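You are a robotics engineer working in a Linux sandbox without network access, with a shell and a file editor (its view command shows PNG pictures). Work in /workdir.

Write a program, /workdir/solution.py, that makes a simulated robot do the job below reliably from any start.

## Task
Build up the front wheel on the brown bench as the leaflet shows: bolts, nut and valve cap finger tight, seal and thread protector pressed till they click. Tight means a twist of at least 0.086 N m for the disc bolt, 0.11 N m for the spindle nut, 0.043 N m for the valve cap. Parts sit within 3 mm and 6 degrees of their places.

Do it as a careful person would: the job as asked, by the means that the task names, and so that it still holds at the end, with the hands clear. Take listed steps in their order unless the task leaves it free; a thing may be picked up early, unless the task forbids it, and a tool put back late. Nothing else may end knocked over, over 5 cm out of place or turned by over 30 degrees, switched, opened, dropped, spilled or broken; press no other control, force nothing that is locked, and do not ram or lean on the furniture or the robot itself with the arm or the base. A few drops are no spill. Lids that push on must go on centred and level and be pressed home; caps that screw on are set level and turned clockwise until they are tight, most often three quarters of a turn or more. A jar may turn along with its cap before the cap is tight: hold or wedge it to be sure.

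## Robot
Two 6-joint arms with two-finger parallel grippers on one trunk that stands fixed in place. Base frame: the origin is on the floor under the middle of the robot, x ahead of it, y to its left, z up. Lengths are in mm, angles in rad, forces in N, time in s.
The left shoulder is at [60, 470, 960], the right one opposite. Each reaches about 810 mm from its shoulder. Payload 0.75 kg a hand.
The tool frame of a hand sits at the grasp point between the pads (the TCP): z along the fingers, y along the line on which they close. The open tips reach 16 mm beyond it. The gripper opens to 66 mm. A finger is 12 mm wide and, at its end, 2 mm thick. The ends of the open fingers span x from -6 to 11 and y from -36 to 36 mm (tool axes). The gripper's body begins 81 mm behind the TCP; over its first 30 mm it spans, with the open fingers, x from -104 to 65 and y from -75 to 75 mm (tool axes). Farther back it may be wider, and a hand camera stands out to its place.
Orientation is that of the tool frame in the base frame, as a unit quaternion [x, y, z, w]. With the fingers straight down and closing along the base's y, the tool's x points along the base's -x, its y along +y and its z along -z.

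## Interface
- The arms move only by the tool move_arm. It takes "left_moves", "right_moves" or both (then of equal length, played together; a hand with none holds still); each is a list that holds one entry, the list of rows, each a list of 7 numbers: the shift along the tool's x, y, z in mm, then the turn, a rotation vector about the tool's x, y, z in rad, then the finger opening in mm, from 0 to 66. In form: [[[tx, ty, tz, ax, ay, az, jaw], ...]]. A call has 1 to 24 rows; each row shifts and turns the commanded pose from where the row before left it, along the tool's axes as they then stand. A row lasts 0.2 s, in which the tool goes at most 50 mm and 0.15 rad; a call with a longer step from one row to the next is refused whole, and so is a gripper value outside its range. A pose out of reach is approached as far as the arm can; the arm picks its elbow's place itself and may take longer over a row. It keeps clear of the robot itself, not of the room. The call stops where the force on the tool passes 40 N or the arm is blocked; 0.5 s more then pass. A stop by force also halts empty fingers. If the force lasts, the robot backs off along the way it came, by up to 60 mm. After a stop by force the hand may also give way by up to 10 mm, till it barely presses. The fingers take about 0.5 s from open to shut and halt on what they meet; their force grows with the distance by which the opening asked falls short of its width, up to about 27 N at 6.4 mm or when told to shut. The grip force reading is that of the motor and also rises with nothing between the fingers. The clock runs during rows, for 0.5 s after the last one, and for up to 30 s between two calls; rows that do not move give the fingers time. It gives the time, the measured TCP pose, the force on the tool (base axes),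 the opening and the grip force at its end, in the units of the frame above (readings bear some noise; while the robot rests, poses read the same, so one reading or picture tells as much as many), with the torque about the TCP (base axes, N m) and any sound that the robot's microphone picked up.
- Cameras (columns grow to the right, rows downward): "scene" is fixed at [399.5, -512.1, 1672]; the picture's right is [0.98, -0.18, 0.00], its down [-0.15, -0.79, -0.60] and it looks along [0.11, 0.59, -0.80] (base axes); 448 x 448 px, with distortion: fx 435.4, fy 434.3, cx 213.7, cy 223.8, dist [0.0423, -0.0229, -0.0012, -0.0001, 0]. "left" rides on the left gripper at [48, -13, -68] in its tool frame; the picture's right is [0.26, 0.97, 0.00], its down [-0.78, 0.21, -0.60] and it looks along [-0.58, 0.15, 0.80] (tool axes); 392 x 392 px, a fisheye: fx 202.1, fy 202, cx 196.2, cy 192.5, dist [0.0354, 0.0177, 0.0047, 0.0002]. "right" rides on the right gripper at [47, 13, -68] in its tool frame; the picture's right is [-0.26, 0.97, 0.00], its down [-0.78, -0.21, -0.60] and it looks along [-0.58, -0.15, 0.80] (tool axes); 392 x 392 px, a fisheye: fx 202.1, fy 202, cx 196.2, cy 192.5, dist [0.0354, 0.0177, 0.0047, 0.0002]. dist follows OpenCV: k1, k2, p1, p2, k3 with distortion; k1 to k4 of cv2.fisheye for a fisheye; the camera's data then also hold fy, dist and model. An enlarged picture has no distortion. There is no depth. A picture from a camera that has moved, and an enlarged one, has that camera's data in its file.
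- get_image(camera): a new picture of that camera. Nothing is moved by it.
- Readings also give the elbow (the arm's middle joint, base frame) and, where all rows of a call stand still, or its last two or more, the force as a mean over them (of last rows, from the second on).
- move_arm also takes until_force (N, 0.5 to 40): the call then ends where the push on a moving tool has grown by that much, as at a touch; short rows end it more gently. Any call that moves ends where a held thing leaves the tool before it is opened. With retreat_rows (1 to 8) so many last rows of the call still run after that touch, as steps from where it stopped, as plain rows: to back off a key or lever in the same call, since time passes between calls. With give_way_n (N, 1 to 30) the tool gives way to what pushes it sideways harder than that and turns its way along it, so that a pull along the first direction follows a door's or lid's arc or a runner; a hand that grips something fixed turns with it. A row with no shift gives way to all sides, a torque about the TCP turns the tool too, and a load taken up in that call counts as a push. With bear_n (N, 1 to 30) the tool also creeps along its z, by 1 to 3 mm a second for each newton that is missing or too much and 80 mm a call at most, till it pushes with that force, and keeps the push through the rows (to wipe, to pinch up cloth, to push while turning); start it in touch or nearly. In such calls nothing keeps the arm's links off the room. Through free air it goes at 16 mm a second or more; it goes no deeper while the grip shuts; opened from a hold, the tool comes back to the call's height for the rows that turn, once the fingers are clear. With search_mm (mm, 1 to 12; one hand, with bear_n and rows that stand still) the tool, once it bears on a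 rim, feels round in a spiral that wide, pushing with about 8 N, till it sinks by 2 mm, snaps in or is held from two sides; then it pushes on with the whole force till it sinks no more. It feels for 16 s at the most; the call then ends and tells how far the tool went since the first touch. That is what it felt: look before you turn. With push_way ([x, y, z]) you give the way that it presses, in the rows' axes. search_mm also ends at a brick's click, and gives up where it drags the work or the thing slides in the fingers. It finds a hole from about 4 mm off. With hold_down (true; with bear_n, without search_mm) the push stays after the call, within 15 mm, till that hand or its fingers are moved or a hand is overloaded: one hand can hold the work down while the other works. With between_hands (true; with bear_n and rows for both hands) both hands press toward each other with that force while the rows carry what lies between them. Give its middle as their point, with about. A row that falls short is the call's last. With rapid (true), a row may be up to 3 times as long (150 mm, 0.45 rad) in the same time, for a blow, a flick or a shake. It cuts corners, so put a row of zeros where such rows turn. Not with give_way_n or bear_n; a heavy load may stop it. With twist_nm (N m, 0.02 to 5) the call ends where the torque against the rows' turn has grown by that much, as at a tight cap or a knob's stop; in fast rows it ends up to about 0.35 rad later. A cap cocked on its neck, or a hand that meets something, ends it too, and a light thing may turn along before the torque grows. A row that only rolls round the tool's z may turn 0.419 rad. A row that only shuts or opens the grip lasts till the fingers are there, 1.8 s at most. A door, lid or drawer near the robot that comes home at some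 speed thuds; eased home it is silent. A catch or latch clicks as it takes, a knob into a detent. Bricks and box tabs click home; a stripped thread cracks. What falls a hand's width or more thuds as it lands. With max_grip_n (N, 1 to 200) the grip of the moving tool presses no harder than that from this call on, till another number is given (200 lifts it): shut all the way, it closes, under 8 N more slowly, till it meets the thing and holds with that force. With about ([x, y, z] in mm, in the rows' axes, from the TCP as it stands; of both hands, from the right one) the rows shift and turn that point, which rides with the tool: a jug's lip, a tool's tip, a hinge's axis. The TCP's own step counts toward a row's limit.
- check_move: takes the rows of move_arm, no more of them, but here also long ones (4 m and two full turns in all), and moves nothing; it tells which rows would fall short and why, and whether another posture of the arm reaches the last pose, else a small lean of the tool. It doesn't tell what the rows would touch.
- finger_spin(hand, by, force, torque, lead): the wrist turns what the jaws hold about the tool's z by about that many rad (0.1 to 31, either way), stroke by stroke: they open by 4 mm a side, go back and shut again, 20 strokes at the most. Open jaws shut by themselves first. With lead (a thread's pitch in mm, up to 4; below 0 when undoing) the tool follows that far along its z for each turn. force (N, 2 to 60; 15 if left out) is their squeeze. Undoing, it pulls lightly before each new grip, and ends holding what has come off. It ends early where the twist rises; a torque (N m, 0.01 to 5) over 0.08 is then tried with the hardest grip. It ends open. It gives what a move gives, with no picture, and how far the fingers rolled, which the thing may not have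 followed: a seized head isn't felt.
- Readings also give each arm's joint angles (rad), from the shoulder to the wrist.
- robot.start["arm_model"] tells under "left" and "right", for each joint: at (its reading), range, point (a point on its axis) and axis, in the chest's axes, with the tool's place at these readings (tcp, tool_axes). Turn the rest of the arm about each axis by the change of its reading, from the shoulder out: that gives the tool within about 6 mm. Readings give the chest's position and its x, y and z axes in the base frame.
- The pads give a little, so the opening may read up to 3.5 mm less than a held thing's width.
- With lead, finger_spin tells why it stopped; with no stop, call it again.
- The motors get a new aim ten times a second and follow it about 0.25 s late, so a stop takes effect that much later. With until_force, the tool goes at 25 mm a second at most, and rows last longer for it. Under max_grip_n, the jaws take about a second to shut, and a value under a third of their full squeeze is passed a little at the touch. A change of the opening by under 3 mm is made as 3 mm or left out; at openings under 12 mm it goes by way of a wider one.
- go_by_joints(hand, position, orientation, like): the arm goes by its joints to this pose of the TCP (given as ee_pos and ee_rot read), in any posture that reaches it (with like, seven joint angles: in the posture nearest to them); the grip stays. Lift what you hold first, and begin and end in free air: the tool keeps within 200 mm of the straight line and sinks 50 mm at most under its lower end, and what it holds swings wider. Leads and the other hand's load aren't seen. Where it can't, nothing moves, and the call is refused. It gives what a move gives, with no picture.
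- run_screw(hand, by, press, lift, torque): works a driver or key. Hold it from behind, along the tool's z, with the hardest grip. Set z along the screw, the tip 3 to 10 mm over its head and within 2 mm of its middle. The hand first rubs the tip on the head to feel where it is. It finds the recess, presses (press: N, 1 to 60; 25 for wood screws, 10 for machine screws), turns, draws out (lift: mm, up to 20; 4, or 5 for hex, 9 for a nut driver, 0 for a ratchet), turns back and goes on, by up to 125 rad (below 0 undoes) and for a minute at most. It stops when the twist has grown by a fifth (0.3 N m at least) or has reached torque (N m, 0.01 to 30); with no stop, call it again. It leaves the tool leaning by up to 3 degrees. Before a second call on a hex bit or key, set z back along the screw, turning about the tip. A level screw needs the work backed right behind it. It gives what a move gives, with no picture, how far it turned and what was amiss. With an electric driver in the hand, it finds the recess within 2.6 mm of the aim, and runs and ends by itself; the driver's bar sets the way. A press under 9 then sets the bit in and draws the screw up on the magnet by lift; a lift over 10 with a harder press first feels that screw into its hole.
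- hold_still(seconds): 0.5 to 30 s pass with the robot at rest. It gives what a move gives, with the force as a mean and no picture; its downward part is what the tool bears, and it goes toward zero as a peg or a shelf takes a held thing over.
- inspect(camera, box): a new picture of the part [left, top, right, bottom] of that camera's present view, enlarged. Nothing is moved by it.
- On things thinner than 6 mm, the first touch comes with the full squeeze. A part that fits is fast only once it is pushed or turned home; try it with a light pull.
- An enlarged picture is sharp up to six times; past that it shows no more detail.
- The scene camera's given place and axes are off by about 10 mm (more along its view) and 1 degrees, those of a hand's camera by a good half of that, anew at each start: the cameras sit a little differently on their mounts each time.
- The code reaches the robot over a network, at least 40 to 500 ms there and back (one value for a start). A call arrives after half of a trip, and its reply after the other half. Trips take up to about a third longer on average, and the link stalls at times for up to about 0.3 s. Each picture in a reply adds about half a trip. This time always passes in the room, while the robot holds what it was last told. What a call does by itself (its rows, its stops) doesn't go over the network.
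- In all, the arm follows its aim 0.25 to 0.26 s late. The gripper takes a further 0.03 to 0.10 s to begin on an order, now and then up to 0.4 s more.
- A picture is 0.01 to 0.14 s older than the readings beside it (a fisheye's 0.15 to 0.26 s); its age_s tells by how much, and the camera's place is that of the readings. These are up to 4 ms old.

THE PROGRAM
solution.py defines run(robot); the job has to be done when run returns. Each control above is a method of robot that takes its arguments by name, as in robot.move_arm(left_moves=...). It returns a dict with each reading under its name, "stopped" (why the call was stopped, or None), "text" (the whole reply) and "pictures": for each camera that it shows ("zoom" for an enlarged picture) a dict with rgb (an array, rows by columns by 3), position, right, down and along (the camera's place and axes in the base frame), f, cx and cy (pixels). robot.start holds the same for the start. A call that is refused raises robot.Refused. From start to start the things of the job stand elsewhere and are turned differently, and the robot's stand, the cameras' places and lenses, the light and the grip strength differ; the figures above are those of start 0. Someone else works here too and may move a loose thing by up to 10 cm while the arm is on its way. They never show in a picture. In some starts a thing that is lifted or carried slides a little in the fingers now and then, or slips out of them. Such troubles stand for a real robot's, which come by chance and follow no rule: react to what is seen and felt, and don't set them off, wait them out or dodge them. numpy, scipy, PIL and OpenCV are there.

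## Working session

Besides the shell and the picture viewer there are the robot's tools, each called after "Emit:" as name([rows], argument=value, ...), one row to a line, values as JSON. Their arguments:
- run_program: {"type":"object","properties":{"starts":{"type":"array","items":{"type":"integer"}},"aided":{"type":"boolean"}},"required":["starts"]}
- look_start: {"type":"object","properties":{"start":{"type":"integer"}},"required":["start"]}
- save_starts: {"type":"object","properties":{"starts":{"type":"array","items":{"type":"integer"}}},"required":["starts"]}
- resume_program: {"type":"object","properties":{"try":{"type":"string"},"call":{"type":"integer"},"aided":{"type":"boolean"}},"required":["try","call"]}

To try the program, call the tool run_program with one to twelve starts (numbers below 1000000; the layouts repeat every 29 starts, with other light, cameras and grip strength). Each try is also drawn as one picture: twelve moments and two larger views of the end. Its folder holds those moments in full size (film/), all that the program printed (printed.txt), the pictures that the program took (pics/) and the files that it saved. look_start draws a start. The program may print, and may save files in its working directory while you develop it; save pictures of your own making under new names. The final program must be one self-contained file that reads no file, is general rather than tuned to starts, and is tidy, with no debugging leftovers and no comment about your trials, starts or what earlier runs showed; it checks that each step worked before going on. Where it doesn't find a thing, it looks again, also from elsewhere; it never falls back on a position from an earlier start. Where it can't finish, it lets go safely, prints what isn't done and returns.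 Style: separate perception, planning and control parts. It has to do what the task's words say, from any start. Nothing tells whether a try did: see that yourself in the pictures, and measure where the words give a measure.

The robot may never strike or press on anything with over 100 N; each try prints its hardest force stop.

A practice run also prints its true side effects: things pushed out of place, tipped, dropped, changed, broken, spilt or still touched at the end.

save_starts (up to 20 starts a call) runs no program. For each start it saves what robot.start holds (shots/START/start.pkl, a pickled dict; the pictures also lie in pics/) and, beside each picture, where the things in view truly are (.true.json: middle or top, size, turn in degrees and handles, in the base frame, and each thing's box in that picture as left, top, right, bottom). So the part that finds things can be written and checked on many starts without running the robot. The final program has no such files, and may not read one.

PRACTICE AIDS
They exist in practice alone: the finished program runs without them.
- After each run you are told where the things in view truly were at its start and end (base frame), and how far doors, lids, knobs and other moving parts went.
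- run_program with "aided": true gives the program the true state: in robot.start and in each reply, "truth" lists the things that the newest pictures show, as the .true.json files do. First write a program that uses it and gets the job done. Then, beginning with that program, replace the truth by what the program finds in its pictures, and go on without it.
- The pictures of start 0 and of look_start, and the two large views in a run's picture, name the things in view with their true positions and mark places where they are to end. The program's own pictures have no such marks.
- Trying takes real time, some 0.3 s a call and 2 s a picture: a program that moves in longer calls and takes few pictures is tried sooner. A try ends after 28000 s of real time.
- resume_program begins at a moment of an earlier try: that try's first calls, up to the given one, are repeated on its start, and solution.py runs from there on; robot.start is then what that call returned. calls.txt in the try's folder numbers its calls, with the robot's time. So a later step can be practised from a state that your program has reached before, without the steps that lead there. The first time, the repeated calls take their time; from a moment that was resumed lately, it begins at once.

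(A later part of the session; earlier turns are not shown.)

```bash
cat /tmp/r1.txt /tmp/r2.txt; ls /workdir/runs/068_start130 /workdir/runs/068_start131; cd /workdir/src; wc -l *; cat j_steps.py
```

```text
/workdir/runs/068_start130:
calls.txt
film
film.png
pics
printed.txt
record.pkl
said.txt
said0.txt
solution.py

/workdir/runs/068_start131:
calls.txt
film
film.png
pics
printed.txt
record.pkl
said.txt
said0.txt
solution.py
   179 a_geometry.py
    21 b_parts.py
   315 c_vision.py
   149 c_wshapes.py
   114 d_calib.py
   368 e_sight.py
   651 f_plan.py
   234 g_arm.py
   203 h_handling.py
   298 i_shop.py
   505 j_steps.py
    56 k_main.py
  3093 total
# =====================================================================================
# Control: the steps of the leaflet
# =====================================================================================

class Fitter:
    """Sets parts on the wheel with the left hand and presses them home."""

    def __init__(self, shop):
        self.shop, self.room, self.hand = shop, shop.room, shop.left
        self.arm, self.eye, self.planner = shop.left.arm, shop.left.eye, shop.left.planner
        self.heights = {}       # of each threaded part, after each turn's worth of strokes

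    def on_spindle(self, z):
        return self.room.hub + (z - FLANGE) * UP

    def spindle_strokes(self, kind, angle):
        toes = FLANGE, SPINDLE_TOP + kind.toe + 15
        return self.planner.strokes(self.room.hub, toes, kind.width + 9, angle)

    def bring(self, kind, angle=0.0):
        """Fetches a part for the spindle; gives the turn that the hand can make there."""
        self.shop.watch_wheel()
        return self.fetch(kind, self.spindle_strokes(kind, angle))

    def fetch(self, kind, strokes):
        if not strokes:
            raise Trouble(f"the place of the {kind.name} is out of reach")
        self.shop.fetch(kind, [stroke.lean for stroke in strokes[:4]
                               if stroke.merit > strokes[0].merit - 0.1])
        say("fetched", kind.name, self.hand.lean / DEG)
        return min(strokes, key=lambda stroke: abs(stroke.lean - self.hand.lean))

    def feel_face(self, tool):
        """How much higher than in this pose the held part meets the face beside its hole."""
        arm, beside = self.arm, shifted(tool, -9 * level(yaw_of(tool)))
        arm.move(shifted(beside, 4 * UP))
        arm.approach(shifted(beside, -4 * UP))
        error = (arm.at(self.hand.foot) - apply(tool, self.hand.foot))[2]
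        arm.follow([shifted(beside, 3 * UP), shifted(beside, 7 * UP), shifted(tool, 7 * UP)])
        say("face", error)
        return np.clip(error, -3, 3)

    def enter(self, mouth, yaw, depth):
        """Feels round for the pin, or the hole, that has its mouth there, and starts the part."""
        arm, hand = self.arm, self.hand

        def sunk():
            return mouth[2] + error - arm.at(hand.foot)[2]

        for count in range(16):
            if count % 4 == 0:
                hand.see_hold()
                error = self.feel_face(hand.tool_for(mouth, yaw)) if hand.part.kind is BOLT else 0
                tool = hand.tool_for(mouth + error * UP, yaw)
                arm.settle(shifted(tool, 4 * UP), hand.foot, side=0.7, height=1.2)
            offset = -0.75 * np.sqrt(count) * level(yaw + 2.4 * (count - 1))
            arm.approach(shifted(tool, offset - 3 * UP))
            say("try", offset, arm.at(hand.foot) - mouth, sunk())
            if sunk() > 1.2:
                arm.shift((3 - depth) * UP, step=2)
                if sunk() < depth / 2:
                    arm.wiggle()
                hand.see_hold()
                say("in", arm.at(hand.foot) - mouth, sunk())
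                if sunk() > depth / 2 and length((arm.at(hand.foot) - mouth)[:2]) < 5.5:
                    return
            arm.move(shifted(tool, offset + 5 * UP), step=4)
        raise Trouble(f"the {hand.part.kind.name} doesn't go in its place")

    def start(self, name, stroke, mouth, depth=8.0):
        """Sets the held part on the wheel. If it slips out there, it may drop into its place."""
        hand, part = self.hand, self.hand.part
        hover = max(14, SPINDLE_TOP - 6 - mouth[2] - part.kind.toe)
        self.arm.travel(hand.tool_for(mouth + hover * UP, stroke.entry))
        hand.check_grip()
        try:
            self.enter(mouth, stroke.entry, depth)
        except Lost:
            self.shop.mount(name, part, stroke, mouth)
            hand.let_go(SPINDLE_TOP + 10)
            self.see_height(part, mouth[2] - SEATS[part.kind])
            raise Trouble(f"the {part.kind.name} slipped from the fingers") from None
        self.shop.mount(name, part, stroke, mouth - depth * UP)

    def lower(self, z):
        """Slides the held part down till its underside is at this height."""
        part = self.hand.part
        part.pose[2, 3] = z
        self.arm.move(self.hand.tool_for(part.place, yaw_of(self.arm.goal)), step=4)

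    def work_down(self):
        self.arm.shift(-2.5 * UP, step=2)
        self.arm.wiggle()

    def twist(self, point, yaw, lean, force, offset=0.0):
        """Turns the hand to this heading while its point, kept on the spindle's axis, bears down."""
        arm, start = self.arm, yaw_of(self.arm.goal)
        place = self.on_spindle(arm.at(point)[2]) + offset
        tool = hand_pose(place, start, lean, point)
        return arm.follow([tool] * 3 + poses_round(tool, place, wrap(yaw - start)),
                          push=-force * UP, point=point)

    def tamp(self, stroke, opening, top, done):
        """Bears down with a fingertip on each side of the spindle, harder and harder."""
        arm, force, offset = self.arm, 12, np.zeros(3)
        arm.grip(opening)
        for _ in range(12):
            arm.settle(hand_pose(self.on_spindle(top + 6), stroke.middle, stroke.lean), side=1,
                       height=2)
            arm.shift(-7 * UP, step=3)
            for yaw in (stroke.first, stroke.last, stroke.middle):
                stopped = self.twist(TOE, yaw, stroke.lean, force, offset)
                miss = arm.at(TOE) - self.on_spindle(top)
                offset[:2] = np.clip(offset[:2] - 0.5 * miss[:2], -4, 4)
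                say("tamp", force, miss, top + miss[2], arm.force)
                if stopped or done(top + miss[2]) or length(miss[:2]) > 3.5:
                    break
            arm.relax()
            force, top = min(force + 3 * (miss[2] > -1.5), 28), top + miss[2]
            if done(top) and (self.clicked() or miss[2] > -0.7):
                break
        arm.rise(max(top, SPINDLE_TOP) + 10)

    def see_height(self, part, above):
        """Looks, from other sides if need be, for a part that is at most so far over its seat."""
        seat = SEATS[part.kind]
        for eye in self.hand.views(part.place * [1, 1, 0] + 885 * UP, 160):
            if eye.check_height(part, seat - 2, seat + above):
                return part.place[2] - seat
        raise Lost(part, "to be seen in its place")

    def check_seat(self, part, limit=2.5):
        if self.see_height(part, 6) > limit:
            raise Trouble(f"the {part.kind.name} stands proud of its seat")

    def slip_on(self, kind):
        """Carries a loose part down the spindle, as far as the fingers can follow it."""
        if kind not in self.shop.mounted:
            self.start(kind, self.bring(kind), self.on_spindle(SPINDLE_TOP))
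            self.lower(max(SEATS[kind] + 1, SPIGOT + 4 - kind.toe))
            self.hand.let_go(SPINDLE_TOP)
        with suppress(Lost if kind is TUBE else ()):    # deep in the hub it may be out of sight
            self.check_seat(self.shop.mounted[kind][0])

    def start_bearing(self):
        """Works the tight bearing down the spindle by twisting it to and fro."""
        arm, hand, stroke, force = self.arm, self.hand, self.bring(BEARING, 50 * DEG), 8
        self.start(BEARING, stroke, self.on_spindle(SPINDLE_TOP))
        self.lower(884)
        for count in range(24):
            before = arm.at(TOE)[2]
            self.twist(hand.foot, (stroke.first, stroke.last)[count % 2], stroke.lean, force)
            say("twist", force, arm.at(hand.foot) - self.on_spindle(0), arm.force, arm.width)
            force += 1.5 * (before - arm.at(TOE)[2] < 1.5)
            if arm.at(TOE)[2] < SPIGOT + 1 or force > 19 or not hand.holds():
                break
        arm.relax()
        hand.let_go(SPINDLE_TOP)

    def fit_bearing(self):
        if BEARING not in self.shop.mounted:
            self.start_bearing()
        part, stroke = self.shop.mounted[BEARING]
        self.see_height(part, 40)
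        self.tamp(stroke, 16, part.top[2], lambda top: top < BEARING_TOP + 1.2)
        self.check_seat(part)

    def fit_seal(self):
        arm, hand = self.arm, self.hand
        if SEAL not in self.shop.mounted:
            stroke = self.bring(SEAL, 20 * DEG)
            arm.sounds.clear()
            self.start(SEAL, stroke, self.on_spindle(SPINDLE_TOP))
            arm.settle(hand.tool_for(self.on_spindle(SPIGOT + 5), stroke.entry), hand.foot)
            self.lower(SPIGOT - 1)
            hand.let_go(SPINDLE_TOP)
        self.click_home(*self.shop.mounted[SEAL], opening=26)

    def fit_protector(self):
        arm, hand = self.arm, self.hand
        if PROTECTOR not in self.shop.mounted:
            stroke = self.bring(PROTECTOR)
            arm.sounds.clear()
            self.start(PROTECTOR, stroke, self.on_spindle(SPINDLE_TOP), 5)
            for force in takewhile(lambda _: not self.clicked() and hand.holds(), range(6, 27, 4)):
                self.twist(hand.foot, stroke.entry, stroke.lean, force)
                say("push", force, arm.at(hand.foot) - self.on_spindle(0), arm.force, arm.width)
            arm.relax()
            hand.let_go(SPINDLE_TOP + 12)
        self.click_home(*self.shop.mounted[PROTECTOR], opening=6)

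    def clicked(self):
        """Whether the part was heard to go home, and not to pop off since."""
        heard = " ".join(self.arm.sounds).split("pop")[-1]
        return "snap" in heard or "click" in heard

    def click_home(self, part, stroke, opening):
        if not self.clicked():
            with suppress(Lost):    # while it's loose it may lie askew
                self.see_height(part, 14)
            self.tamp(stroke, opening, part.top[2], lambda _: self.clicked())
        if not self.clicked():
            raise Trouble(f"the {part.kind.name} doesn't click home")
        self.check_seat(part, 5.5)

    def turn(self, part, stroke):
        """Makes one clockwise stroke and swings back; tells whether the fingers had the part."""
        arm, kind, thread = self.arm, part.kind, THREADS[part.kind]
        swing = stroke.tools(part.place, part.place[2] + thread.toe)
        if not arm.is_at(swing[0], PAD, 1.6, 1.2):
            arm.settle(swing[0], PAD, side=1.6, height=1.2)
        opening, spread = arm.jaw, stroke.spread(stroke.first)
        width = arm.grip(thread.pinch + spread) - spread
        if not max(kind.width - 4.5, thread.pinch + 1) < width < kind.width + 5.5:
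            say("missed", arm.width, arm.at(PAD) - apply(swing[0], PAD))
            arm.grip(opening)
            return False
        say("grip", arm.width, arm.at(PAD) - apply(swing[0], PAD))
        arm.jaw = thread.pinch
        arm.follow(swing[1:], **({} if stroke.brace is None else {"twist_nm": 2}))
        say("  end", arm.width, arm.at(PAD) - apply(swing[-1], PAD), yaw_of(arm.tool) / DEG, arm.force)
        if min(length(arm.at(PAD) - apply(tool, PAD)) for tool in swing) > 12:
            raise Trouble(f"the {kind.name} has levered the hand aside")
        back = [tool for tool in swing[::-1] if wrap(yaw_of(tool) - yaw_of(arm.goal)) > 0.02]
        arm.follow(back or swing[:1], opening=opening)
        return True

    def gauge(self, part, stroke):
        """The height of a threaded part, seen the same way every time, or None."""
        seen, z, thread = Part(part.kind, part.pose), part.place[2], THREADS[part.kind]
        toe = thread.catch + thread.toe + 2 + 60 * max(0, stroke.lean - 20 * DEG)
        self.arm.move(stroke.tools(part.place, toe)[0])
        return seen.place[2] if self.eye.check_height(seen, z - 4, z + 5) else None

    def screw(self, part, stroke):
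        """Turns a part down to its seat, and on till the fingers have long been slipping on it."""
        arm, kind, seat, thread = self.arm, part.kind, SEATS[part.kind], THREADS[part.kind]
        feed = thread.pitch * (stroke.first - stroke.last) / (2 * np.pi)
        heights, misses = self.heights.setdefault(part, []), 0
        say("stroke", stroke.lean / DEG, stroke.first / DEG, stroke.last / DEG, stroke.brace)
        arm.jaw = 1.15 * kind.width + 8 + stroke.spread(stroke.first)
        arm.travel(stroke.tools(part.place, SPINDLE_TOP + 5)[0])
        for _ in takewhile(lambda _: misses < 4, range(16)):
            height = self.gauge(part, stroke)
            if height is None:
                misses += 2
            elif not heights and height < thread.catch - 4.5:   # it has dropped past its thread
                break
            else:
                heights.append(height)
                error = np.clip(heights[0] - thread.catch, -2, 2)
                part.pose[2, 3] = np.clip(height - error / 2, seat, thread.catch)
                if is_tight(heights, thread.pitch) and height - error < seat + 1.6:
                    return arm.rise(SPINDLE_TOP + 10)
            strokes = np.ceil(thread.pitch / feed - 0.1)
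            while strokes and misses < 4:
                if self.turn(part, stroke):
                    strokes, misses = strokes - 1, max(0, misses - 0.2)
                    part.pose[2, 3] = max(seat, part.place[2] - feed)
                else:
                    misses += 1
        if not heights:
            raise Lost(part, "to be seen on its thread")
        raise Trouble(f"the {kind.name} doesn't come tight")

    def start_thread(self, name, stroke, mouth, depth):
        kind = self.hand.part.kind
        self.heights[self.hand.part] = []
        self.start(name, stroke, mouth, depth)
        self.lower(THREADS[kind].catch - 1)
        if kind is BOLT:
            self.work_down()
        self.hand.let_go(SPINDLE_TOP - 5)

    def find_loose(self, part):
        """Where the fingers are to end on a part that has missed its thread, or None."""
        seat, thread = SEATS[part.kind], THREADS[part.kind]
        for eye in self.hand.views(part.top, 160):
            if eye.check_height(part, seat - 2, thread.catch + 4):
                return part.place + (thread.toe + max(0, seat - part.place[2])) * UP
            head = eye.find_leaning_head(part) if part.kind is BOLT else None
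            if head is not None:
                return head - 3 * UP
        return None

    def restart_thread(self, part, stroke, grip):
        """Grips a loose part there, lifts it upright over its thread and works it down again."""
        arm, thread = self.arm, THREADS[part.kind]
        opening, tool = part.kind.width + 12, grip_pose(grip, grip[2], stroke.entry, stroke.lean)
        arm.jaw = opening
        arm.travel(kept_above(shifted(tool, 14 * UP), SPINDLE_TOP + 5))
        self.hand.reach_in([shifted(tool, z * UP) for z in (14, 10, 5, 0)])
        arm.grip(part.kind.squeeze)
        say("restart", arm.width, arm.at(PAD) - apply(tool, PAD))
        over = grip_pose(part.place, thread.catch + thread.toe + 4, stroke.entry, stroke.lean)
        arm.move(over, step=2)
        for _ in range(4):
            self.work_down()
            say("  down", arm.width, arm.at(PAD) - apply(arm.goal, PAD))
        part.pose[2, 3] = thread.catch - 1
        arm.relax()
        arm.grip(opening)
        arm.rise(SPINDLE_TOP + 5)

    def fasten(self, part, stroke):
        try:
            self.screw(part, stroke)
        except Lost:
            grip = self.find_loose(part)
            if grip is None:
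                raise
            self.restart_thread(part, stroke, grip)
            raise Trouble(f"the {part.kind.name} had missed its thread") from None

    def fit_bolt(self, number):
        if number not in self.shop.mounted:
            self.shop.watch_wheel()
            mouth = apply(self.room.wheel, BOLT_HOLES[number] + DISC_THICKNESS * UP)
            stroke = self.fetch(BOLT, self.planner.bolt_strokes(mouth))
            self.hand.see_hold()    # over the hole the spindle may hide it
            self.start_thread(number, stroke, mouth, 10)
        self.fasten(*self.shop.mounted[number])

    def fit_nut(self):
        """It is turned with leaning fingers, as upright ones would catch on its corners."""
        if NUT not in self.shop.mounted:
            self.start_thread(NUT, self.bring(NUT), self.on_spindle(SPINDLE_TOP), 6)
        self.fasten(self.shop.mounted[NUT][0], max(self.spindle_strokes(NUT, 120 * DEG),
                                                   key=lambda s: (s.lean > 32 * DEG, s.merit)))

    def find_valve(self):
        self.shop.watch_wheel()
        stem = Part(STEM, pose(at=apply(self.room.wheel, VALVE) - STEM.height * UP))
        for eye in self.hand.views(stem.top, 150):
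            if eye.check_part(stem, 6):
                say("valve", stem.top - apply(self.room.wheel, VALVE))
                return stem.top
        raise Trouble("the valve isn't to be seen")

    def fit_cap(self):
        if CAP not in self.shop.mounted:
            mouth = self.find_valve()
            stroke = self.fetch(CAP, self.planner.strokes(mouth, (870, 900), 22, 150 * DEG))
            self.start_thread(CAP, stroke, mouth, 5)
        self.fasten(*self.shop.mounted[CAP])


def is_tight(heights, pitch):
    """Whether a part, measured after each turn's worth of strokes, has stopped sinking."""
    near_end = np.flatnonzero(np.array(heights) < np.mean(heights[-2:]) + 0.5 * pitch)[0]
    rate = (heights[0] - heights[near_end]) / near_end if near_end else pitch / 2
    return (len(heights) - 1 - near_end) * min(rate, pitch) > 1.7


class DiscStep:
    """Carries the brake disc to the hub and works it into its seat."""

    def __init__(self, shop):
        self.shop, self.room = shop, shop.room
        self.arm, self.eye, self.planner = shop.left.arm, shop.left.eye, shop.left.planner
        self.failed = []        # the places, from its middle, where a grip has failed
        self.place = None       # about where it is once it has been sought on its rest

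    def fit(self):
        if self.place is None:
            self.shop.watch_wheel()
            self.bring(self.shop.disc)
        elif self.see_on_hub() is None:
            self.bring(self.shop.seek_disc(self.place))
        seat = inverse(self.room.wheel) @ self.seat()
        self.shop.hub_shape = disc_shape().moved(seat) + solid(13, 0, 50)

    def see_on_hub(self):
        for eye in self.shop.left.views(self.room.hub, 190, 3):
            disc = eye.find_disc_on_hub(self.room.wheel)
            if disc is not None:
                return disc
        return None

    def check_grip(self):
        self.place = self.arm.at()
        if self.arm.width < 18:
            raise Trouble("the brake disc isn't in the fingers")

    def bring(self, disc):
        self.place = disc[:3, 3]
        plan = plan_disc(self.planner, disc, rest_points(self.shop.disc), self.failed)
        if plan is None:
            raise Trouble("no way to carry the brake disc")
        grip, release = plan
        say("plan", plan_disc.note)
        try:
            disc = self.take(disc, grip)
            if length((disc[:3, 3] - self.room.hub)[:2]) < 45:      # it leans on the spindle
                return self.let_go(release)
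            disc = self.lift(disc, grip)
        except Trouble:
            self.failed.append((disc @ grip - disc)[:3, 3])
            raise
        try:
            self.set_down(grip, release)
        except Trouble:
            self.set_down(grip, disc @ grip)
            raise

    def take(self, disc, grip):
        """Grips the disc by its inner ring; gives its pose as seen from close by."""
        arm = self.arm
        arm.jaw = 33
        arm.travel(nudged(disc @ grip, [0, 0, -45, 0, 0, 0]))
        disc = self.eye.check_disc([disc @ pose(rot_z(a * DEG)) for a in (0, -3, 3, -6, 6)], 15)
        if disc is None:
            raise Trouble("the brake disc isn't where it was")
        tool = disc @ grip
        arm.settle(nudged(tool, [0, 0, -24, 0, 0, 0]), DISC_PAD, side=1.5, height=2)
        if not (arm.move(tool, step=8) or arm.approach(tool)) and arm.is_at(tool, DISC_PAD, 1, 1, 3):
            arm.settle(tool, DISC_PAD, side=1, height=1)
        say("take", arm.at(DISC_PAD) - apply(tool, DISC_PAD))
        if arm.is_at(tool, DISC_PAD, 1, 1, 6) and arm.grip(0) > 18:
            arm.load = apply(inverse(arm.tool) @ disc, post_points((0, 0), 110, -15, 0, 2))
            arm.weight = DISC_WEIGHT
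            self.room.posts.pop("disc", None)
            return disc
        self.draw_back(arm.tool)
        raise Trouble("the fingers don't get hold of the brake disc")

    def lift(self, disc, grip):
        """Far out the disc is too heavy and is first drawn nearer; gives where it was lifted."""
        arm = self.arm
        for relief in (disc_burden(arm.linkage, disc, disc @ grip) - 0.25, 0.35, 0.35):
            if relief > 0:
                disc = drawn_nearer(arm.linkage, disc, relief)
                arm.move(shifted(disc @ grip, 6 * UP), step=3)
                say("drawn", 42 * relief, arm.at(DISC_PAD) - apply(arm.goal, DISC_PAD), arm.width)
            stopped = arm.move(shifted(disc @ grip, disc_lift(self.planner, disc, grip)), step=5)
            self.check_grip()
            if not stopped:
                return disc
        self.let_go(disc @ grip)
        raise Trouble("something holds the brake disc down")

    def carry(self, grip, tool):
        """Under this load friction alone may pass for a force; after a stop it goes more slowly."""
        arm = self.arm
        arm.lag = 0.5 * arm.lag
        for step in (14, 9, 6, 4, 3):
            self.check_grip()
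            if not arm.follow(disc_route(self.room.hub, grip, arm.goal, tool, step)):
                return self.check_grip()
        raise Trouble("something is in the way of the brake disc")

    def set_down(self, grip, tool):
        arm = self.arm
        self.carry(grip, shifted(tool, 55 * UP))
        say("over", arm.width, arm.at(DISC_PAD) - apply(arm.goal, DISC_PAD))
        arm.settle(shifted(tool, 48 * UP), DISC_PAD, side=2.2, height=3)
        arm.settle(shifted(tool, 6 * UP), DISC_PAD, side=2, height=2)
        self.let_go(tool)

    def let_go(self, tool):
        arm = self.arm
        arm.move(tool, step=2)
        arm.weight /= 2
        arm.move(tool)
        say("down", arm.width, arm.at(DISC_PAD) - apply(tool, DISC_PAD))
        arm.load, arm.weight = (), 0.0
        self.draw_back(tool)

    def draw_back(self, tool):
        self.arm.grip(31)
        self.arm.move(nudged(tool, [0, 0, -25, 0, 0, 0]), step=5)
        self.arm.rise(SPINDLE_TOP + 10)

    def seat(self):
        """Pulls the disc by a spoke onto the spigot and its holes over the hub's; gives its pose."""
        arm, grip = self.arm, spoke_grip(self.planner)
        nudge = 0.5 * level(self.planner.bearing_of(self.room.hub))     # it gets this as it is let go
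        for attempt in range(10):
            seat, disc = self.room.wheel @ pose(at=DISC_THICKNESS * UP), self.see_on_hub()
            if disc is None:
                raise Trouble("the brake disc isn't on the hub")
            miss = twist_between(seat, disc)
            say("disc", miss / [1, 1, 1, DEG, DEG, DEG])
            centred = length(miss[:3]) < 2.2 and tilt_of(disc) < 0.8 * DEG
            if centred and length(miss[:2]) + 40 * abs(miss[5]) < 0.8 + 0.1 * attempt:
                return disc
            arm.jaw = 24
            arm.travel(shifted(disc @ grip, 40 * UP))
            arm.settle(shifted(disc @ grip, 17 * UP), side=1.2, height=2)
            arm.settle(disc @ grip, side=1, height=2)
            if arm.grip(0) > 8:
                goal = seat @ inverse(disc) @ arm.tool
                goal = shifted(goal, (arm.tool - goal)[2, 3] * UP - nudge)
                arm.load, arm.weight = [inverse(grip)[:3, 3]], DISC_WEIGHT / 2
                if centred:
                    arm.drag(goal, TOE, 4, near=0.3)
                else:
                    arm.drag(goal, arm.load[0], 14, near=0.3)
                arm.load, arm.weight = (), 0.0
                arm.relax()
            arm.grip(24)
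            arm.rise(DISC_TOP + 12)
        raise Trouble("the brake disc doesn't sit in its seat")
```

```bash
cd /workdir/src; cat e_sight.py
```

```text
# =====================================================================================
# Perception: looking at things with a hand's camera
# =====================================================================================

FINGER_HULL = np.array([[9, -1, 17], [-3, -1, 17], [9, 3, 17], [26, 4.5, -40], [-35, 0, -70],
                        [30, 37, -40], [-35, 42, -75], [28, 6, -60], [-20, 0, -85]])
FINGER_FACES = np.array([[0, 0, 1, -16.3], [0, -1, -0.095, 1.85], [0, 1, 0.41, -8.4],
                         [-1, 0, 0.35, -7.6], [1, 0, 0.3, -12.8]])
SPINDLE_FACES = np.vstack([np.c_[level(SIXTHS), np.full(6, -6.5)], [0, 0, 1, FLANGE - SPINDLE_TOP]])
STANDING = [6, 6, 2.5, 0.02, 0.02, 0.1]     # how far a standing part may be from where it's sought
TOPPLED = [3, 3, 3, 0.1, 0.03, 0.1]
BENCH_TINT = np.array([0.23, 0.2])          # logs of its red to green and green to blue
SEATED = [1, 1, 1, 0.01, 0.01, 0.1]
IN_HAND = np.array([1, 0.6, 1, 0.015, 0.04, 0.08])


def is_tinted(own, bench, hue):
    """Which colours have this hue, judged by the bench's colour beside them. Glare pales them."""
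    tint = (BENCH_TINT - np.diff(np.log((own + 8.0) / (bench + 8.0)))) @ [1, 1j]
    if hue is None:
        return np.abs(tint) < 0.22
    slack = np.where(own.max(-1) > 245, 2, 1)
    return (np.abs(tint) > 0.35 / slack) & (np.abs(wrap(np.angle(tint) - hue)) < 22 * DEG * slack)


def has_tint(picture, top, signs):
    """Whether the top of a part that would be at this place has the right colour."""
    own, bench = (picture.colour(top + radius * level(np.arange(24) * 15 * DEG))
                  for radius in (signs.patch, 27))
    return own is not None and bench is not None and is_tinted(own, bench, signs.hue)


def spot_tints(picture, cell, reach):
    """Kinds and middles of the patches that have the colour and the size of a lying part."""
    steps = np.arange(-reach - 40, reach + 41)
    places = cell + np.stack(np.meshgrid(steps, steps, 9), -1)[:, :, 0]
    pixels = picture.pixels(places)
    view, free = picture.sample(picture.rgb, pixels), picture.sample(picture.free, pixels) > 0.5
    own, bench = cv2.medianBlur(view, 3), cv2.medianBlur(view, 71)
    for kind in LYING:
        patches = (is_tinted(own, bench, KIT[kind].hue) & free).astype(np.uint8)
        patches = cv2.morphologyEx(patches, cv2.MORPH_CLOSE, np.ones((3, 3)))
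        patches = cv2.morphologyEx(patches, cv2.MORPH_OPEN, np.ones((5, 5)))
        count, labels = cv2.connectedComponents(patches)
        for patch in (places[labels == label] for label in range(1, count)):
            if (0.4 < len(patch) / (kind.width * kind.height) < 2
                    and length(patch.mean(0) - cell) < reach):
                yield kind, patch.mean(0)


def streak_heading(picture, middle, half):
    """The heading along which the shading changes least, as it does along a lying cylinder."""
    steps = np.linspace(-half, half, 25)
    places = middle + np.stack(np.meshgrid(steps, steps, 0), -1)[:, :, 0]
    along_y, along_x = np.gradient(picture.sample(picture.tone, picture.pixels(places)), axis=(0, 1))
    slopes = ((along_x + 1j * along_y) ** 2).mean(-1)
    return np.angle(-(slopes / np.sqrt(np.abs(slopes) + 1)).sum()) / 2


def lying_as_seen(picture, kind, fit):
    middle = picture.on_level(Part(kind, fit.pose).middle, BENCH + LYING[kind].middle)
    return lying_pose(kind, middle, heading(fit.pose[:3, 2]))


def guess_lying(picture, kind, middle):
    """The part that lies about there, on the plain bench, if the picture bears that out, or None."""
    turns = np.arange(24) * 15 * DEG
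    around = np.log(picture.sample(picture.rgb, picture.pixels(middle + 27 * level(turns))) + 8.0)
    if np.mean(around[:, 0] - around[:, 2] > BENCH_TINT.sum() / 3) < 0.5:
        return None
    if not kind.flats:
        turns = streak_heading(picture, middle, 0.3 * kind.width) + turns[::12]
    fit = search_shape(picture, LYING[kind].shape, [lying_pose(kind, middle, a) for a in turns], 7,
                       TOPPLED, tries=8)
    return Part(kind, lying_as_seen(picture, kind, fit)) if fit.good(0.45, 0.7) else None


def guess_disc(picture, middle):
    """The best fit of the disc's round edges, at any tilt, about the line of sight to a place."""
    view, spots, eye = copy(picture), [], picture.camera[:3, 3]
    tilts = [n * 15 * DEG * level(a) for n in range(4)
             for a in np.linspace(0, 2 * np.pi, max(1, 6 * n), endpoint=False)]
    for tilt, depth in product(tilts, range(-90, 91, 15)):
        frame = pose(from_rotvec(tilt), middle + depth * unit(middle - eye))
        view.camera = inverse(frame) @ picture.camera
        for place, score in spot_rings(view, np.zeros(3), 110, (28.65, 54.9, 82.5), 2.5, 4):
            guess = frame @ pose(at=place)
            spots.append((score * (guess[:3, 2] @ unit(eye - guess[:3, 3]) > 0.35), guess))
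    fits, tried = [], np.empty((0, 2))
    for _, guess in sorted(spots, key=lambda spot: -spot[0]):
        pixel = picture.pixels(guess[:3, 3])
        if len(fits) < 60 and np.sum(length(tried - pixel) < 0.04 * picture.size) < 3:
            tried = np.vstack([tried, pixel])
            fits.append(fit_shape(picture, DISC_RINGS, guess, [10, 10, 10, 0.2, 0.2, 0.01],
                                  (9, 7, 5, 4, 3, 2, 2, 1.5, 1)))
    return max(fits, key=lambda fit: fit.support * min(fit.in_view, 0.6))


def likeliest_parts(found, discs):
    """Of all that might be parts, the best ones: no more than the kit has, and one to a place."""
    parts = []
    for _, part in sorted(found, key=lambda item: -item[0]):
        fellows = [other for other in parts if other.kind is part.kind]
        in_one_rack = all(part.lying or other.lying or length(part.place - other.place) < 130
                          for other in fellows)
        if (len(fellows) < KIT[part.kind].count and in_one_rack
                and all(length((part.middle - other.middle)[:2]) > 26 for other in parts)
                and all(length(part.place[:2] - disc[:2, 3]) > 110 for disc in discs)):
            parts.append(part)
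    return parts


def fit_held(picture, shape, tool, hold):
    """The fit of a part between the pads, where it may have slid or swivelled."""
    def extent(guess):
        pixels = outline(picture, shape, inverse(picture.camera) @ guess)[1]
        return len(np.unique(np.round(pixels / picture.scale_at(guess[:3, 3])), axis=0))

    def weighed(fit):       # seen edge-on, a ring would match any straight line
        return replace(fit, support=fit.support * min(1, 1.1 * extent(fit.pose) / usual))

    usual = max(extent(tool @ hold), 42)
    best = weighed(fit_shape(picture, shape, tool @ hold, IN_HAND / 4, (5, 3, 2, 2, 1.5, 1, 1)))
    if best.support < 0.8:
        across = unit(np.cross(PAD - LENS, [0, 1, 0]))
        slid = [tool @ shifted(turned(hold, rot_y(a * DEG), PAD), s * across + d * unit(PAD - LENS))
                for a, s, d in product(range(-20, 21, 5), np.arange(-8, 8, 0.5), (-6, -3, 0, 3, 6))]
        slid.sort(key=lambda guess: -edge_score(picture, shape, guess))
        other = max((weighed(fit_shape(picture, shape, guess, IN_HAND))
                     for guess in [best.pose] + slid[:6]), key=lambda fit: fit.support)
        if other.support > max(best.support + 0.12, 0.6):
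            return other
    return best


def least_slid(seen, before, point, eye):
    """The pose of a held part that shows like the seen one and is the likeliest after the last."""
    shifts = np.arange(-9, 9, 0.1)[:, None] * unit(apply(seen, point) - eye)
    slides = apply(inverse(before), apply(seen, point) + shifts) - point
    costs = length(slides[:, :2]) ** 2 + 2 * np.log1p((slides[:, 2] / 0.85) ** 2)
    return shifted(seen, shifts[costs.argmin()])


class Eye:
    """The camera on one hand."""

    def __init__(self, robot, arm):
        self.robot, self.arm, self.side = robot, arm, arm.side
        self.calibration = arm.calibration
        self.lens = Picture(robot.get_image(camera=self.side)["pictures"][self.side])

    def aimed(self, picture):
        """The picture with its camera's pose by the latest calibration."""
        joints = self.calibration.joints_at(self.side, picture)
        picture.camera = (self.calibration.true_tool(self.side, joints)
                          @ self.calibration.mounts[self.side])
        return picture

    def look(self, point, radius, beyond_fingers=True):
        """An enlarged picture of what lies round this point."""
        self.arm.come_to_rest()
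        mount, size = self.calibration.mounts[self.side], self.lens.size
        self.lens.camera = self.arm.tool @ mount
        half = self.lens.data["f"] * np.arctan(radius / length(point - self.lens.camera[:3, 3]))
        half = np.clip(half, size / 12, size / 2 - 1)
        middle = np.clip(self.lens.pixels(point), half, size - half)
        box = [round(v) for v in (*(middle - half), *(middle + half))]
        reply = self.robot.inspect(camera=self.side, box=box)
        picture = self.aimed(Picture(reply["pictures"]["zoom"]))
        for side in (-1, 1) * beyond_fingers:
            hull = (FINGER_HULL + [0, self.arm.width / 2, 0]) * [1, side, 1]
            picture.hide(apply(picture.camera @ inverse(mount), hull))
        if beyond_fingers and len(self.arm.load) and not self.arm.weight:
            picture.hide(apply(picture.camera @ inverse(mount), self.arm.load), 6)
        self.picture = picture
        return picture

    def look_between_fingers(self, point, radius):
        picture = self.look(point, radius, beyond_fingers=False)
        for side in (-1, 1):
            finger = pose(np.diag([1, side, 1]), [0, -self.arm.width / 2, 0])
            picture.screens.append(FINGER_FACES @ finger @ self.calibration.mounts[self.side])
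        return picture

    def look_at_fingers(self):
        """A picture that is cut out alike every time."""
        self.arm.come_to_rest()
        return self.look(self.arm.tool[:3, 3], 80, beyond_fingers=False)

    def check_fingers(self, pictures, support):
        """Learns how the camera sits on its mount from the open fingers, dark in all pictures."""
        picture = Picture({**pictures[0].data, "rgb": np.max([p.rgb for p in pictures], 0)})
        picture.camera = self.calibration.mounts[self.side]
        guesses = [pose(at=depth * unit(TIP - picture.camera[:3, 3])) for depth in range(-34, 35, 2)]
        fit = search_shape(picture, fingers_shape(self.arm.OPEN), guesses, 18,
                           [8, 8, 8, 0.012, 0.012, 0.012], tries=8)
        if fit.good(support):
            self.calibration.mounts[self.side] = inverse(fit.from_camera)
        return fit.good(support)

    def find_hub(self, middle, reach):
        """The fit of the bare hub somewhere round this place, or None."""
        picture = self.look(middle, reach + 50)
        spots = [spot for scale in (0.94, 1, 1.06) for spot in
                 spot_rings(picture, middle, reach, scale * np.array([50, 28.5, 19]), 1.2, 2)]
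        for place, _ in sorted(spots, key=lambda spot: -spot[1])[:4]:
            guesses = [pose(rot_z(turn * DEG), place + depth * unit(place - picture.camera[:3, 3]))
                       for turn, depth in product(range(-42, 45, 6), (-24, -12, 0, 12, 24))]
            fit = self.check_hub(HUB_SHAPE, guesses, 5)
            if fit is not None:
                return fit
        return None

    def check_hub(self, shape, guesses, reach):
        """The fit of the hub within reach of the guesses, or None."""
        picture = self.look(guesses[0][:3, 3] + 10 * UP, 58 + reach)
        sight = unit(guesses[0][:3, 3] - picture.camera[:3, 3])
        guesses = [shifted(turned(guess, from_rotvec(roll * reach / 700 * sight), guess[:3, 3]),
                           depth * reach / 3 * sight)
                   for guess, depth, roll in product(guesses, (0, -1, 1), (0, -1, 1))]
        fit = search_shape(picture, shape, guesses, reach, [10, 10, 10, 0.05, 0.05, 0.05], tries=8)
        return fit if fit.good(0.7, 0.5) else None

    def find_parts(self, picture, cell, known=(), kit=KIT):
        """What may be parts, other than the known posts, in a picture of a patch of the bench."""
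        found = []
        for x, y, radius, top in known:
            if length(cell[:2] - [x, y]) < 150:
                picture.hide(post_points((x, y), radius, BENCH, top, 2))
        for kind, signs in kit.items():
            tops = cell + (signs.rest + kind.height) * UP
            for top, score in spot_rings(picture, tops, 72, signs.rings, 0.6, signs.count + 2):
                if score > 0.25 and has_tint(picture, top, signs):
                    part = Part(kind, pose(at=top - kind.height * UP))
                    fit = self.fit_part(part, 4)
                    if fit.good(0.5, 0.7):
                        part.pose = upright(fit.pose, part.place)
                        found.append((score + fit.support + kind.width / 100, part))
        guesses = [guess_lying(picture, *spot) for spot in spot_tints(picture, cell, 72)]
        for part in filter(None, guesses):
            fit = self.fit_part(part, 4)
            say("lying?", part.kind.name, part.middle, fit.support, fit.in_view)
            if fit.good(0.5 if kit is DROPPED_KIT else 0.6, 0.7):
                part.pose = lying_as_seen(self.picture, part.kind, fit)
                found.append((2 * fit.support, part))
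        return found

    def find_disc(self, picture, cell):
        """The pose of the disc if it lies on its rest in this patch of the bench, or None."""
        middle = np.array([cell[0], cell[1], DISC_REST])
        for place, score in spot_rings(picture, middle, 72, (28.65, 54.9), 1.2, 1):
            if score > 0.25:
                return self.check_disc([pose(rot_z(a * DEG), place) for a in range(-45, 45, 3)], 6)
        return None

    def find_fallen_disc(self, middle):
        """The pose of the disc if it has come to lie about there, at whatever tilt, or None."""
        fit = guess_disc(self.look(middle, 190), middle)
        say("fallen?", fit.pose[:3, 3], tilt_of(fit.pose) / DEG, fit.support, fit.in_view)
        if not fit.good(0.5):
            return None
        return self.check_disc([fit.pose @ pose(rot_z(a * DEG)) for a in range(-45, 45, 3)], 4)

    def fit_part(self, part, reach):
        kind = part.kind
        picture = self.look(part.middle, 0.6 * max(kind.width, kind.height) + reach + 8)
        shape, slack, turns = kind.shape, STANDING, range(-30, 30, 10) if kind.flats else [0]
        if part.lying:
            shape, slack, turns = LYING[kind].shape, TOPPLED, [*range(-16, 17, 8)]
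            turns += [turn + 180 for turn in turns if reach > 10 and not LYING[kind].reversible]
        guesses = [turned(part.pose, rot_z(turn * DEG), part.middle) for turn in turns]
        return search_shape(picture, shape, guesses, reach, slack, tries=8 if part.lying else 4)

    def check_part(self, part, reach, support=0.5):
        """Looks for a part near its last place; a sighting refines that and the calibration."""
        kind, fit, picture = part.kind, self.fit_part(part, reach), self.picture
        if not fit.good(support - 0.1 * part.lying):
            return False
        if part.lying:
            part.pose = lying_as_seen(picture, kind, fit)
            return True
        top = picture.on_level(apply(fit.pose, kind.height * UP), part.top[2])
        if reach > 10 and not (fit.good(0.8) or has_tint(picture, top, KIT[kind])):
            return False
        if part.landmark is None or length(top - part.top) > 4:
            part.landmark = self.calibration.new_landmark(upright(fit.pose, top - kind.height * UP),
                                                          [9, 9, 0.4, 0.01, 0.01, 0.1])
        self.calibration.add(self.side, picture, part.landmark, fit, size_doubt=0.02)
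        part.pose = self.calibration.landmarks[part.landmark]
        return True

    def check_held(self, kind, hold):
        """The pose in the tool's frame of a part that was last known to have this one, or None."""
        tool = self.arm.tool
        picture = self.look_between_fingers(apply(tool @ hold, kind.height / 2 * UP),
                                            0.6 * max(kind.width, kind.height) + 12)
        shape = kind.shape + kind.underside
        if kind.squeeze:
            shape = shape.narrowed(min(1, (self.arm.width + 1.6) / kind.width))
        if kind is BOLT:
            wheel = self.arm.planner.room.wheel
            picture.screens.append(SPINDLE_FACES @ inverse(wheel) @ picture.camera)
        fit = fit_held(picture, shape, tool, hold)
        if kind.width < 15 or kind.squeeze:     # its size in the picture doesn't tell how far it is
            fit.pose = least_slid(fit.pose, tool @ hold, kind.height / 2 * UP, picture.camera[:3, 3])
        return inverse(tool) @ fit.pose if fit.good(0.5, 0.3) else None

    def check_height(self, part, low, high):
        """Finds how high on its axis a part sits that has been set on the wheel."""
        kind, heights, axis = part.kind, np.arange(low, high, 0.5), part.place * [1, 1, 0]
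        picture = self.look_between_fingers(axis + (heights.mean() + kind.height / 2) * UP,
                                            0.6 * max(kind.width, kind.height + high - low) + 8)
        shape = (kind.shape + kind.underside).above(min(SPIGOT - low, kind.height - 1)
                                                    if kind is not BOLT else 15)
        if kind not in (BOLT, CAP, PROTECTOR):
            shape += solid(6, kind.height, SPINDLE_TOP - heights.mean())
        if high + kind.height < SPIGOT:
            picture.keep(apply(pose(at=axis), ring(18.5, SPIGOT).edges[:, :3]))
        turns = np.arange(-6, 6) * 5 * DEG if kind.flats else [0]
        guesses = [pose(rot_z(a), axis + z * UP) for a, z in product(turns, heights)]
        fit = search_shape(picture, shape, guesses, 0.5, SEATED, tries=8)
        top, eye = apply(fit.pose, kind.height * UP), picture.camera[:3, 3]
        z = eye[2] - (eye - top)[2] * length((eye - axis)[:2]) / length((eye - top)[:2])
        if kind is BEARING:     # it is seen steeply, and its size in the picture tells more
            z = top[2]
        say("height", kind.name, z - kind.height, fit.pose[:3, 3] - axis, heading(fit.pose[:3, 0]) / DEG, fit.support, fit.in_view)
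        seen = fit.good({BOLT: 0.68, SEAL: 0.45}.get(kind, 0.58), 0.2)
        if seen:
            part.pose = pose(at=axis + (z - kind.height) * UP)
        return seen

    def find_leaning_head(self, bolt):
        """The middle of the head of a bolt that leans with its foot in its hole, or None."""
        foot = bolt.place * [1, 1, 0] + (FLANGE - 1) * UP
        picture = self.look(foot + 15 * UP, 32)
        guesses = [pose(from_rotvec(tilt * DEG * level(way * DEG)) @ rot_z(turn * DEG), foot)
                   for tilt, way, turn in product((12, 24, 36), range(0, 360, 15), range(0, 60, 12))]
        fit = search_shape(picture, BOLT.shape + hexagon_ridges(12, 15.3, 24), guesses, 3,
                           [1, 1, 1, 0.1, 0.1, 0.1], tries=12)
        say("leaning", fit.pose[:3, 3] - foot, fit.pose[:3, 2], fit.support, fit.in_view)
        head = apply(fit.pose, 19.5 * UP)
        return head if fit.good(0.65) else None

    def check_disc(self, guesses, reach):
        """The pose of the disc's upper face near one of the guesses, or None."""
        picture = self.look(guesses[0][:3, 3], 100)
        fit = search_shape(picture, DISC_SHAPE, guesses, reach, [5, 5, 5, 0.1, 0.1, 0.1], tries=12)
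        fit = fit_shape(picture, DISC_SHAPE, fit.pose, [5, 5, 5, 0.1, 0.1, 0.1])
        return fit.pose if fit.good(0.6, 0.25) else None

    def find_disc_on_hub(self, wheel):
        """The pose of the disc round the spindle, level or tipped off the spigot, or None."""
        seat = wheel @ pose(at=DISC_THICKNESS * UP)
        offsets = [r * level(a) for r, count in ((0, 1), (8, 6), (16, 12))
                   for a in np.arange(count) * 2 * np.pi / count]
        guesses = [seat @ pose(from_rotvec(tip * DEG * np.cross(UP, unit(offset))) @ rot_z(a * DEG),
                               offset + 3 * length(unit(offset)) * UP)
                   for offset, tip, a in product(offsets, (0, 3, 6), range(-16, 17, 4))
                   if offset.any() or not tip]
        disc = self.check_disc(guesses, 5)
        if disc is None or length(disc[:3, 3] - seat[:3, 3]) > 2.5:
            return disc
        spindle = fit_shape(self.picture, SPINDLE_SHAPE, wheel, [1, 1, 0.01, 1e-3, 1e-3, 1e-3])
        error = (spindle.pose - wheel)[:3, 3] * spindle.good()
        say("spindle", error, spindle.support, (disc - seat)[:3, 3])
        return pose(disc[:3, :3], self.picture.on_level(disc[:3, 3], seat[2, 3]) - error)
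```

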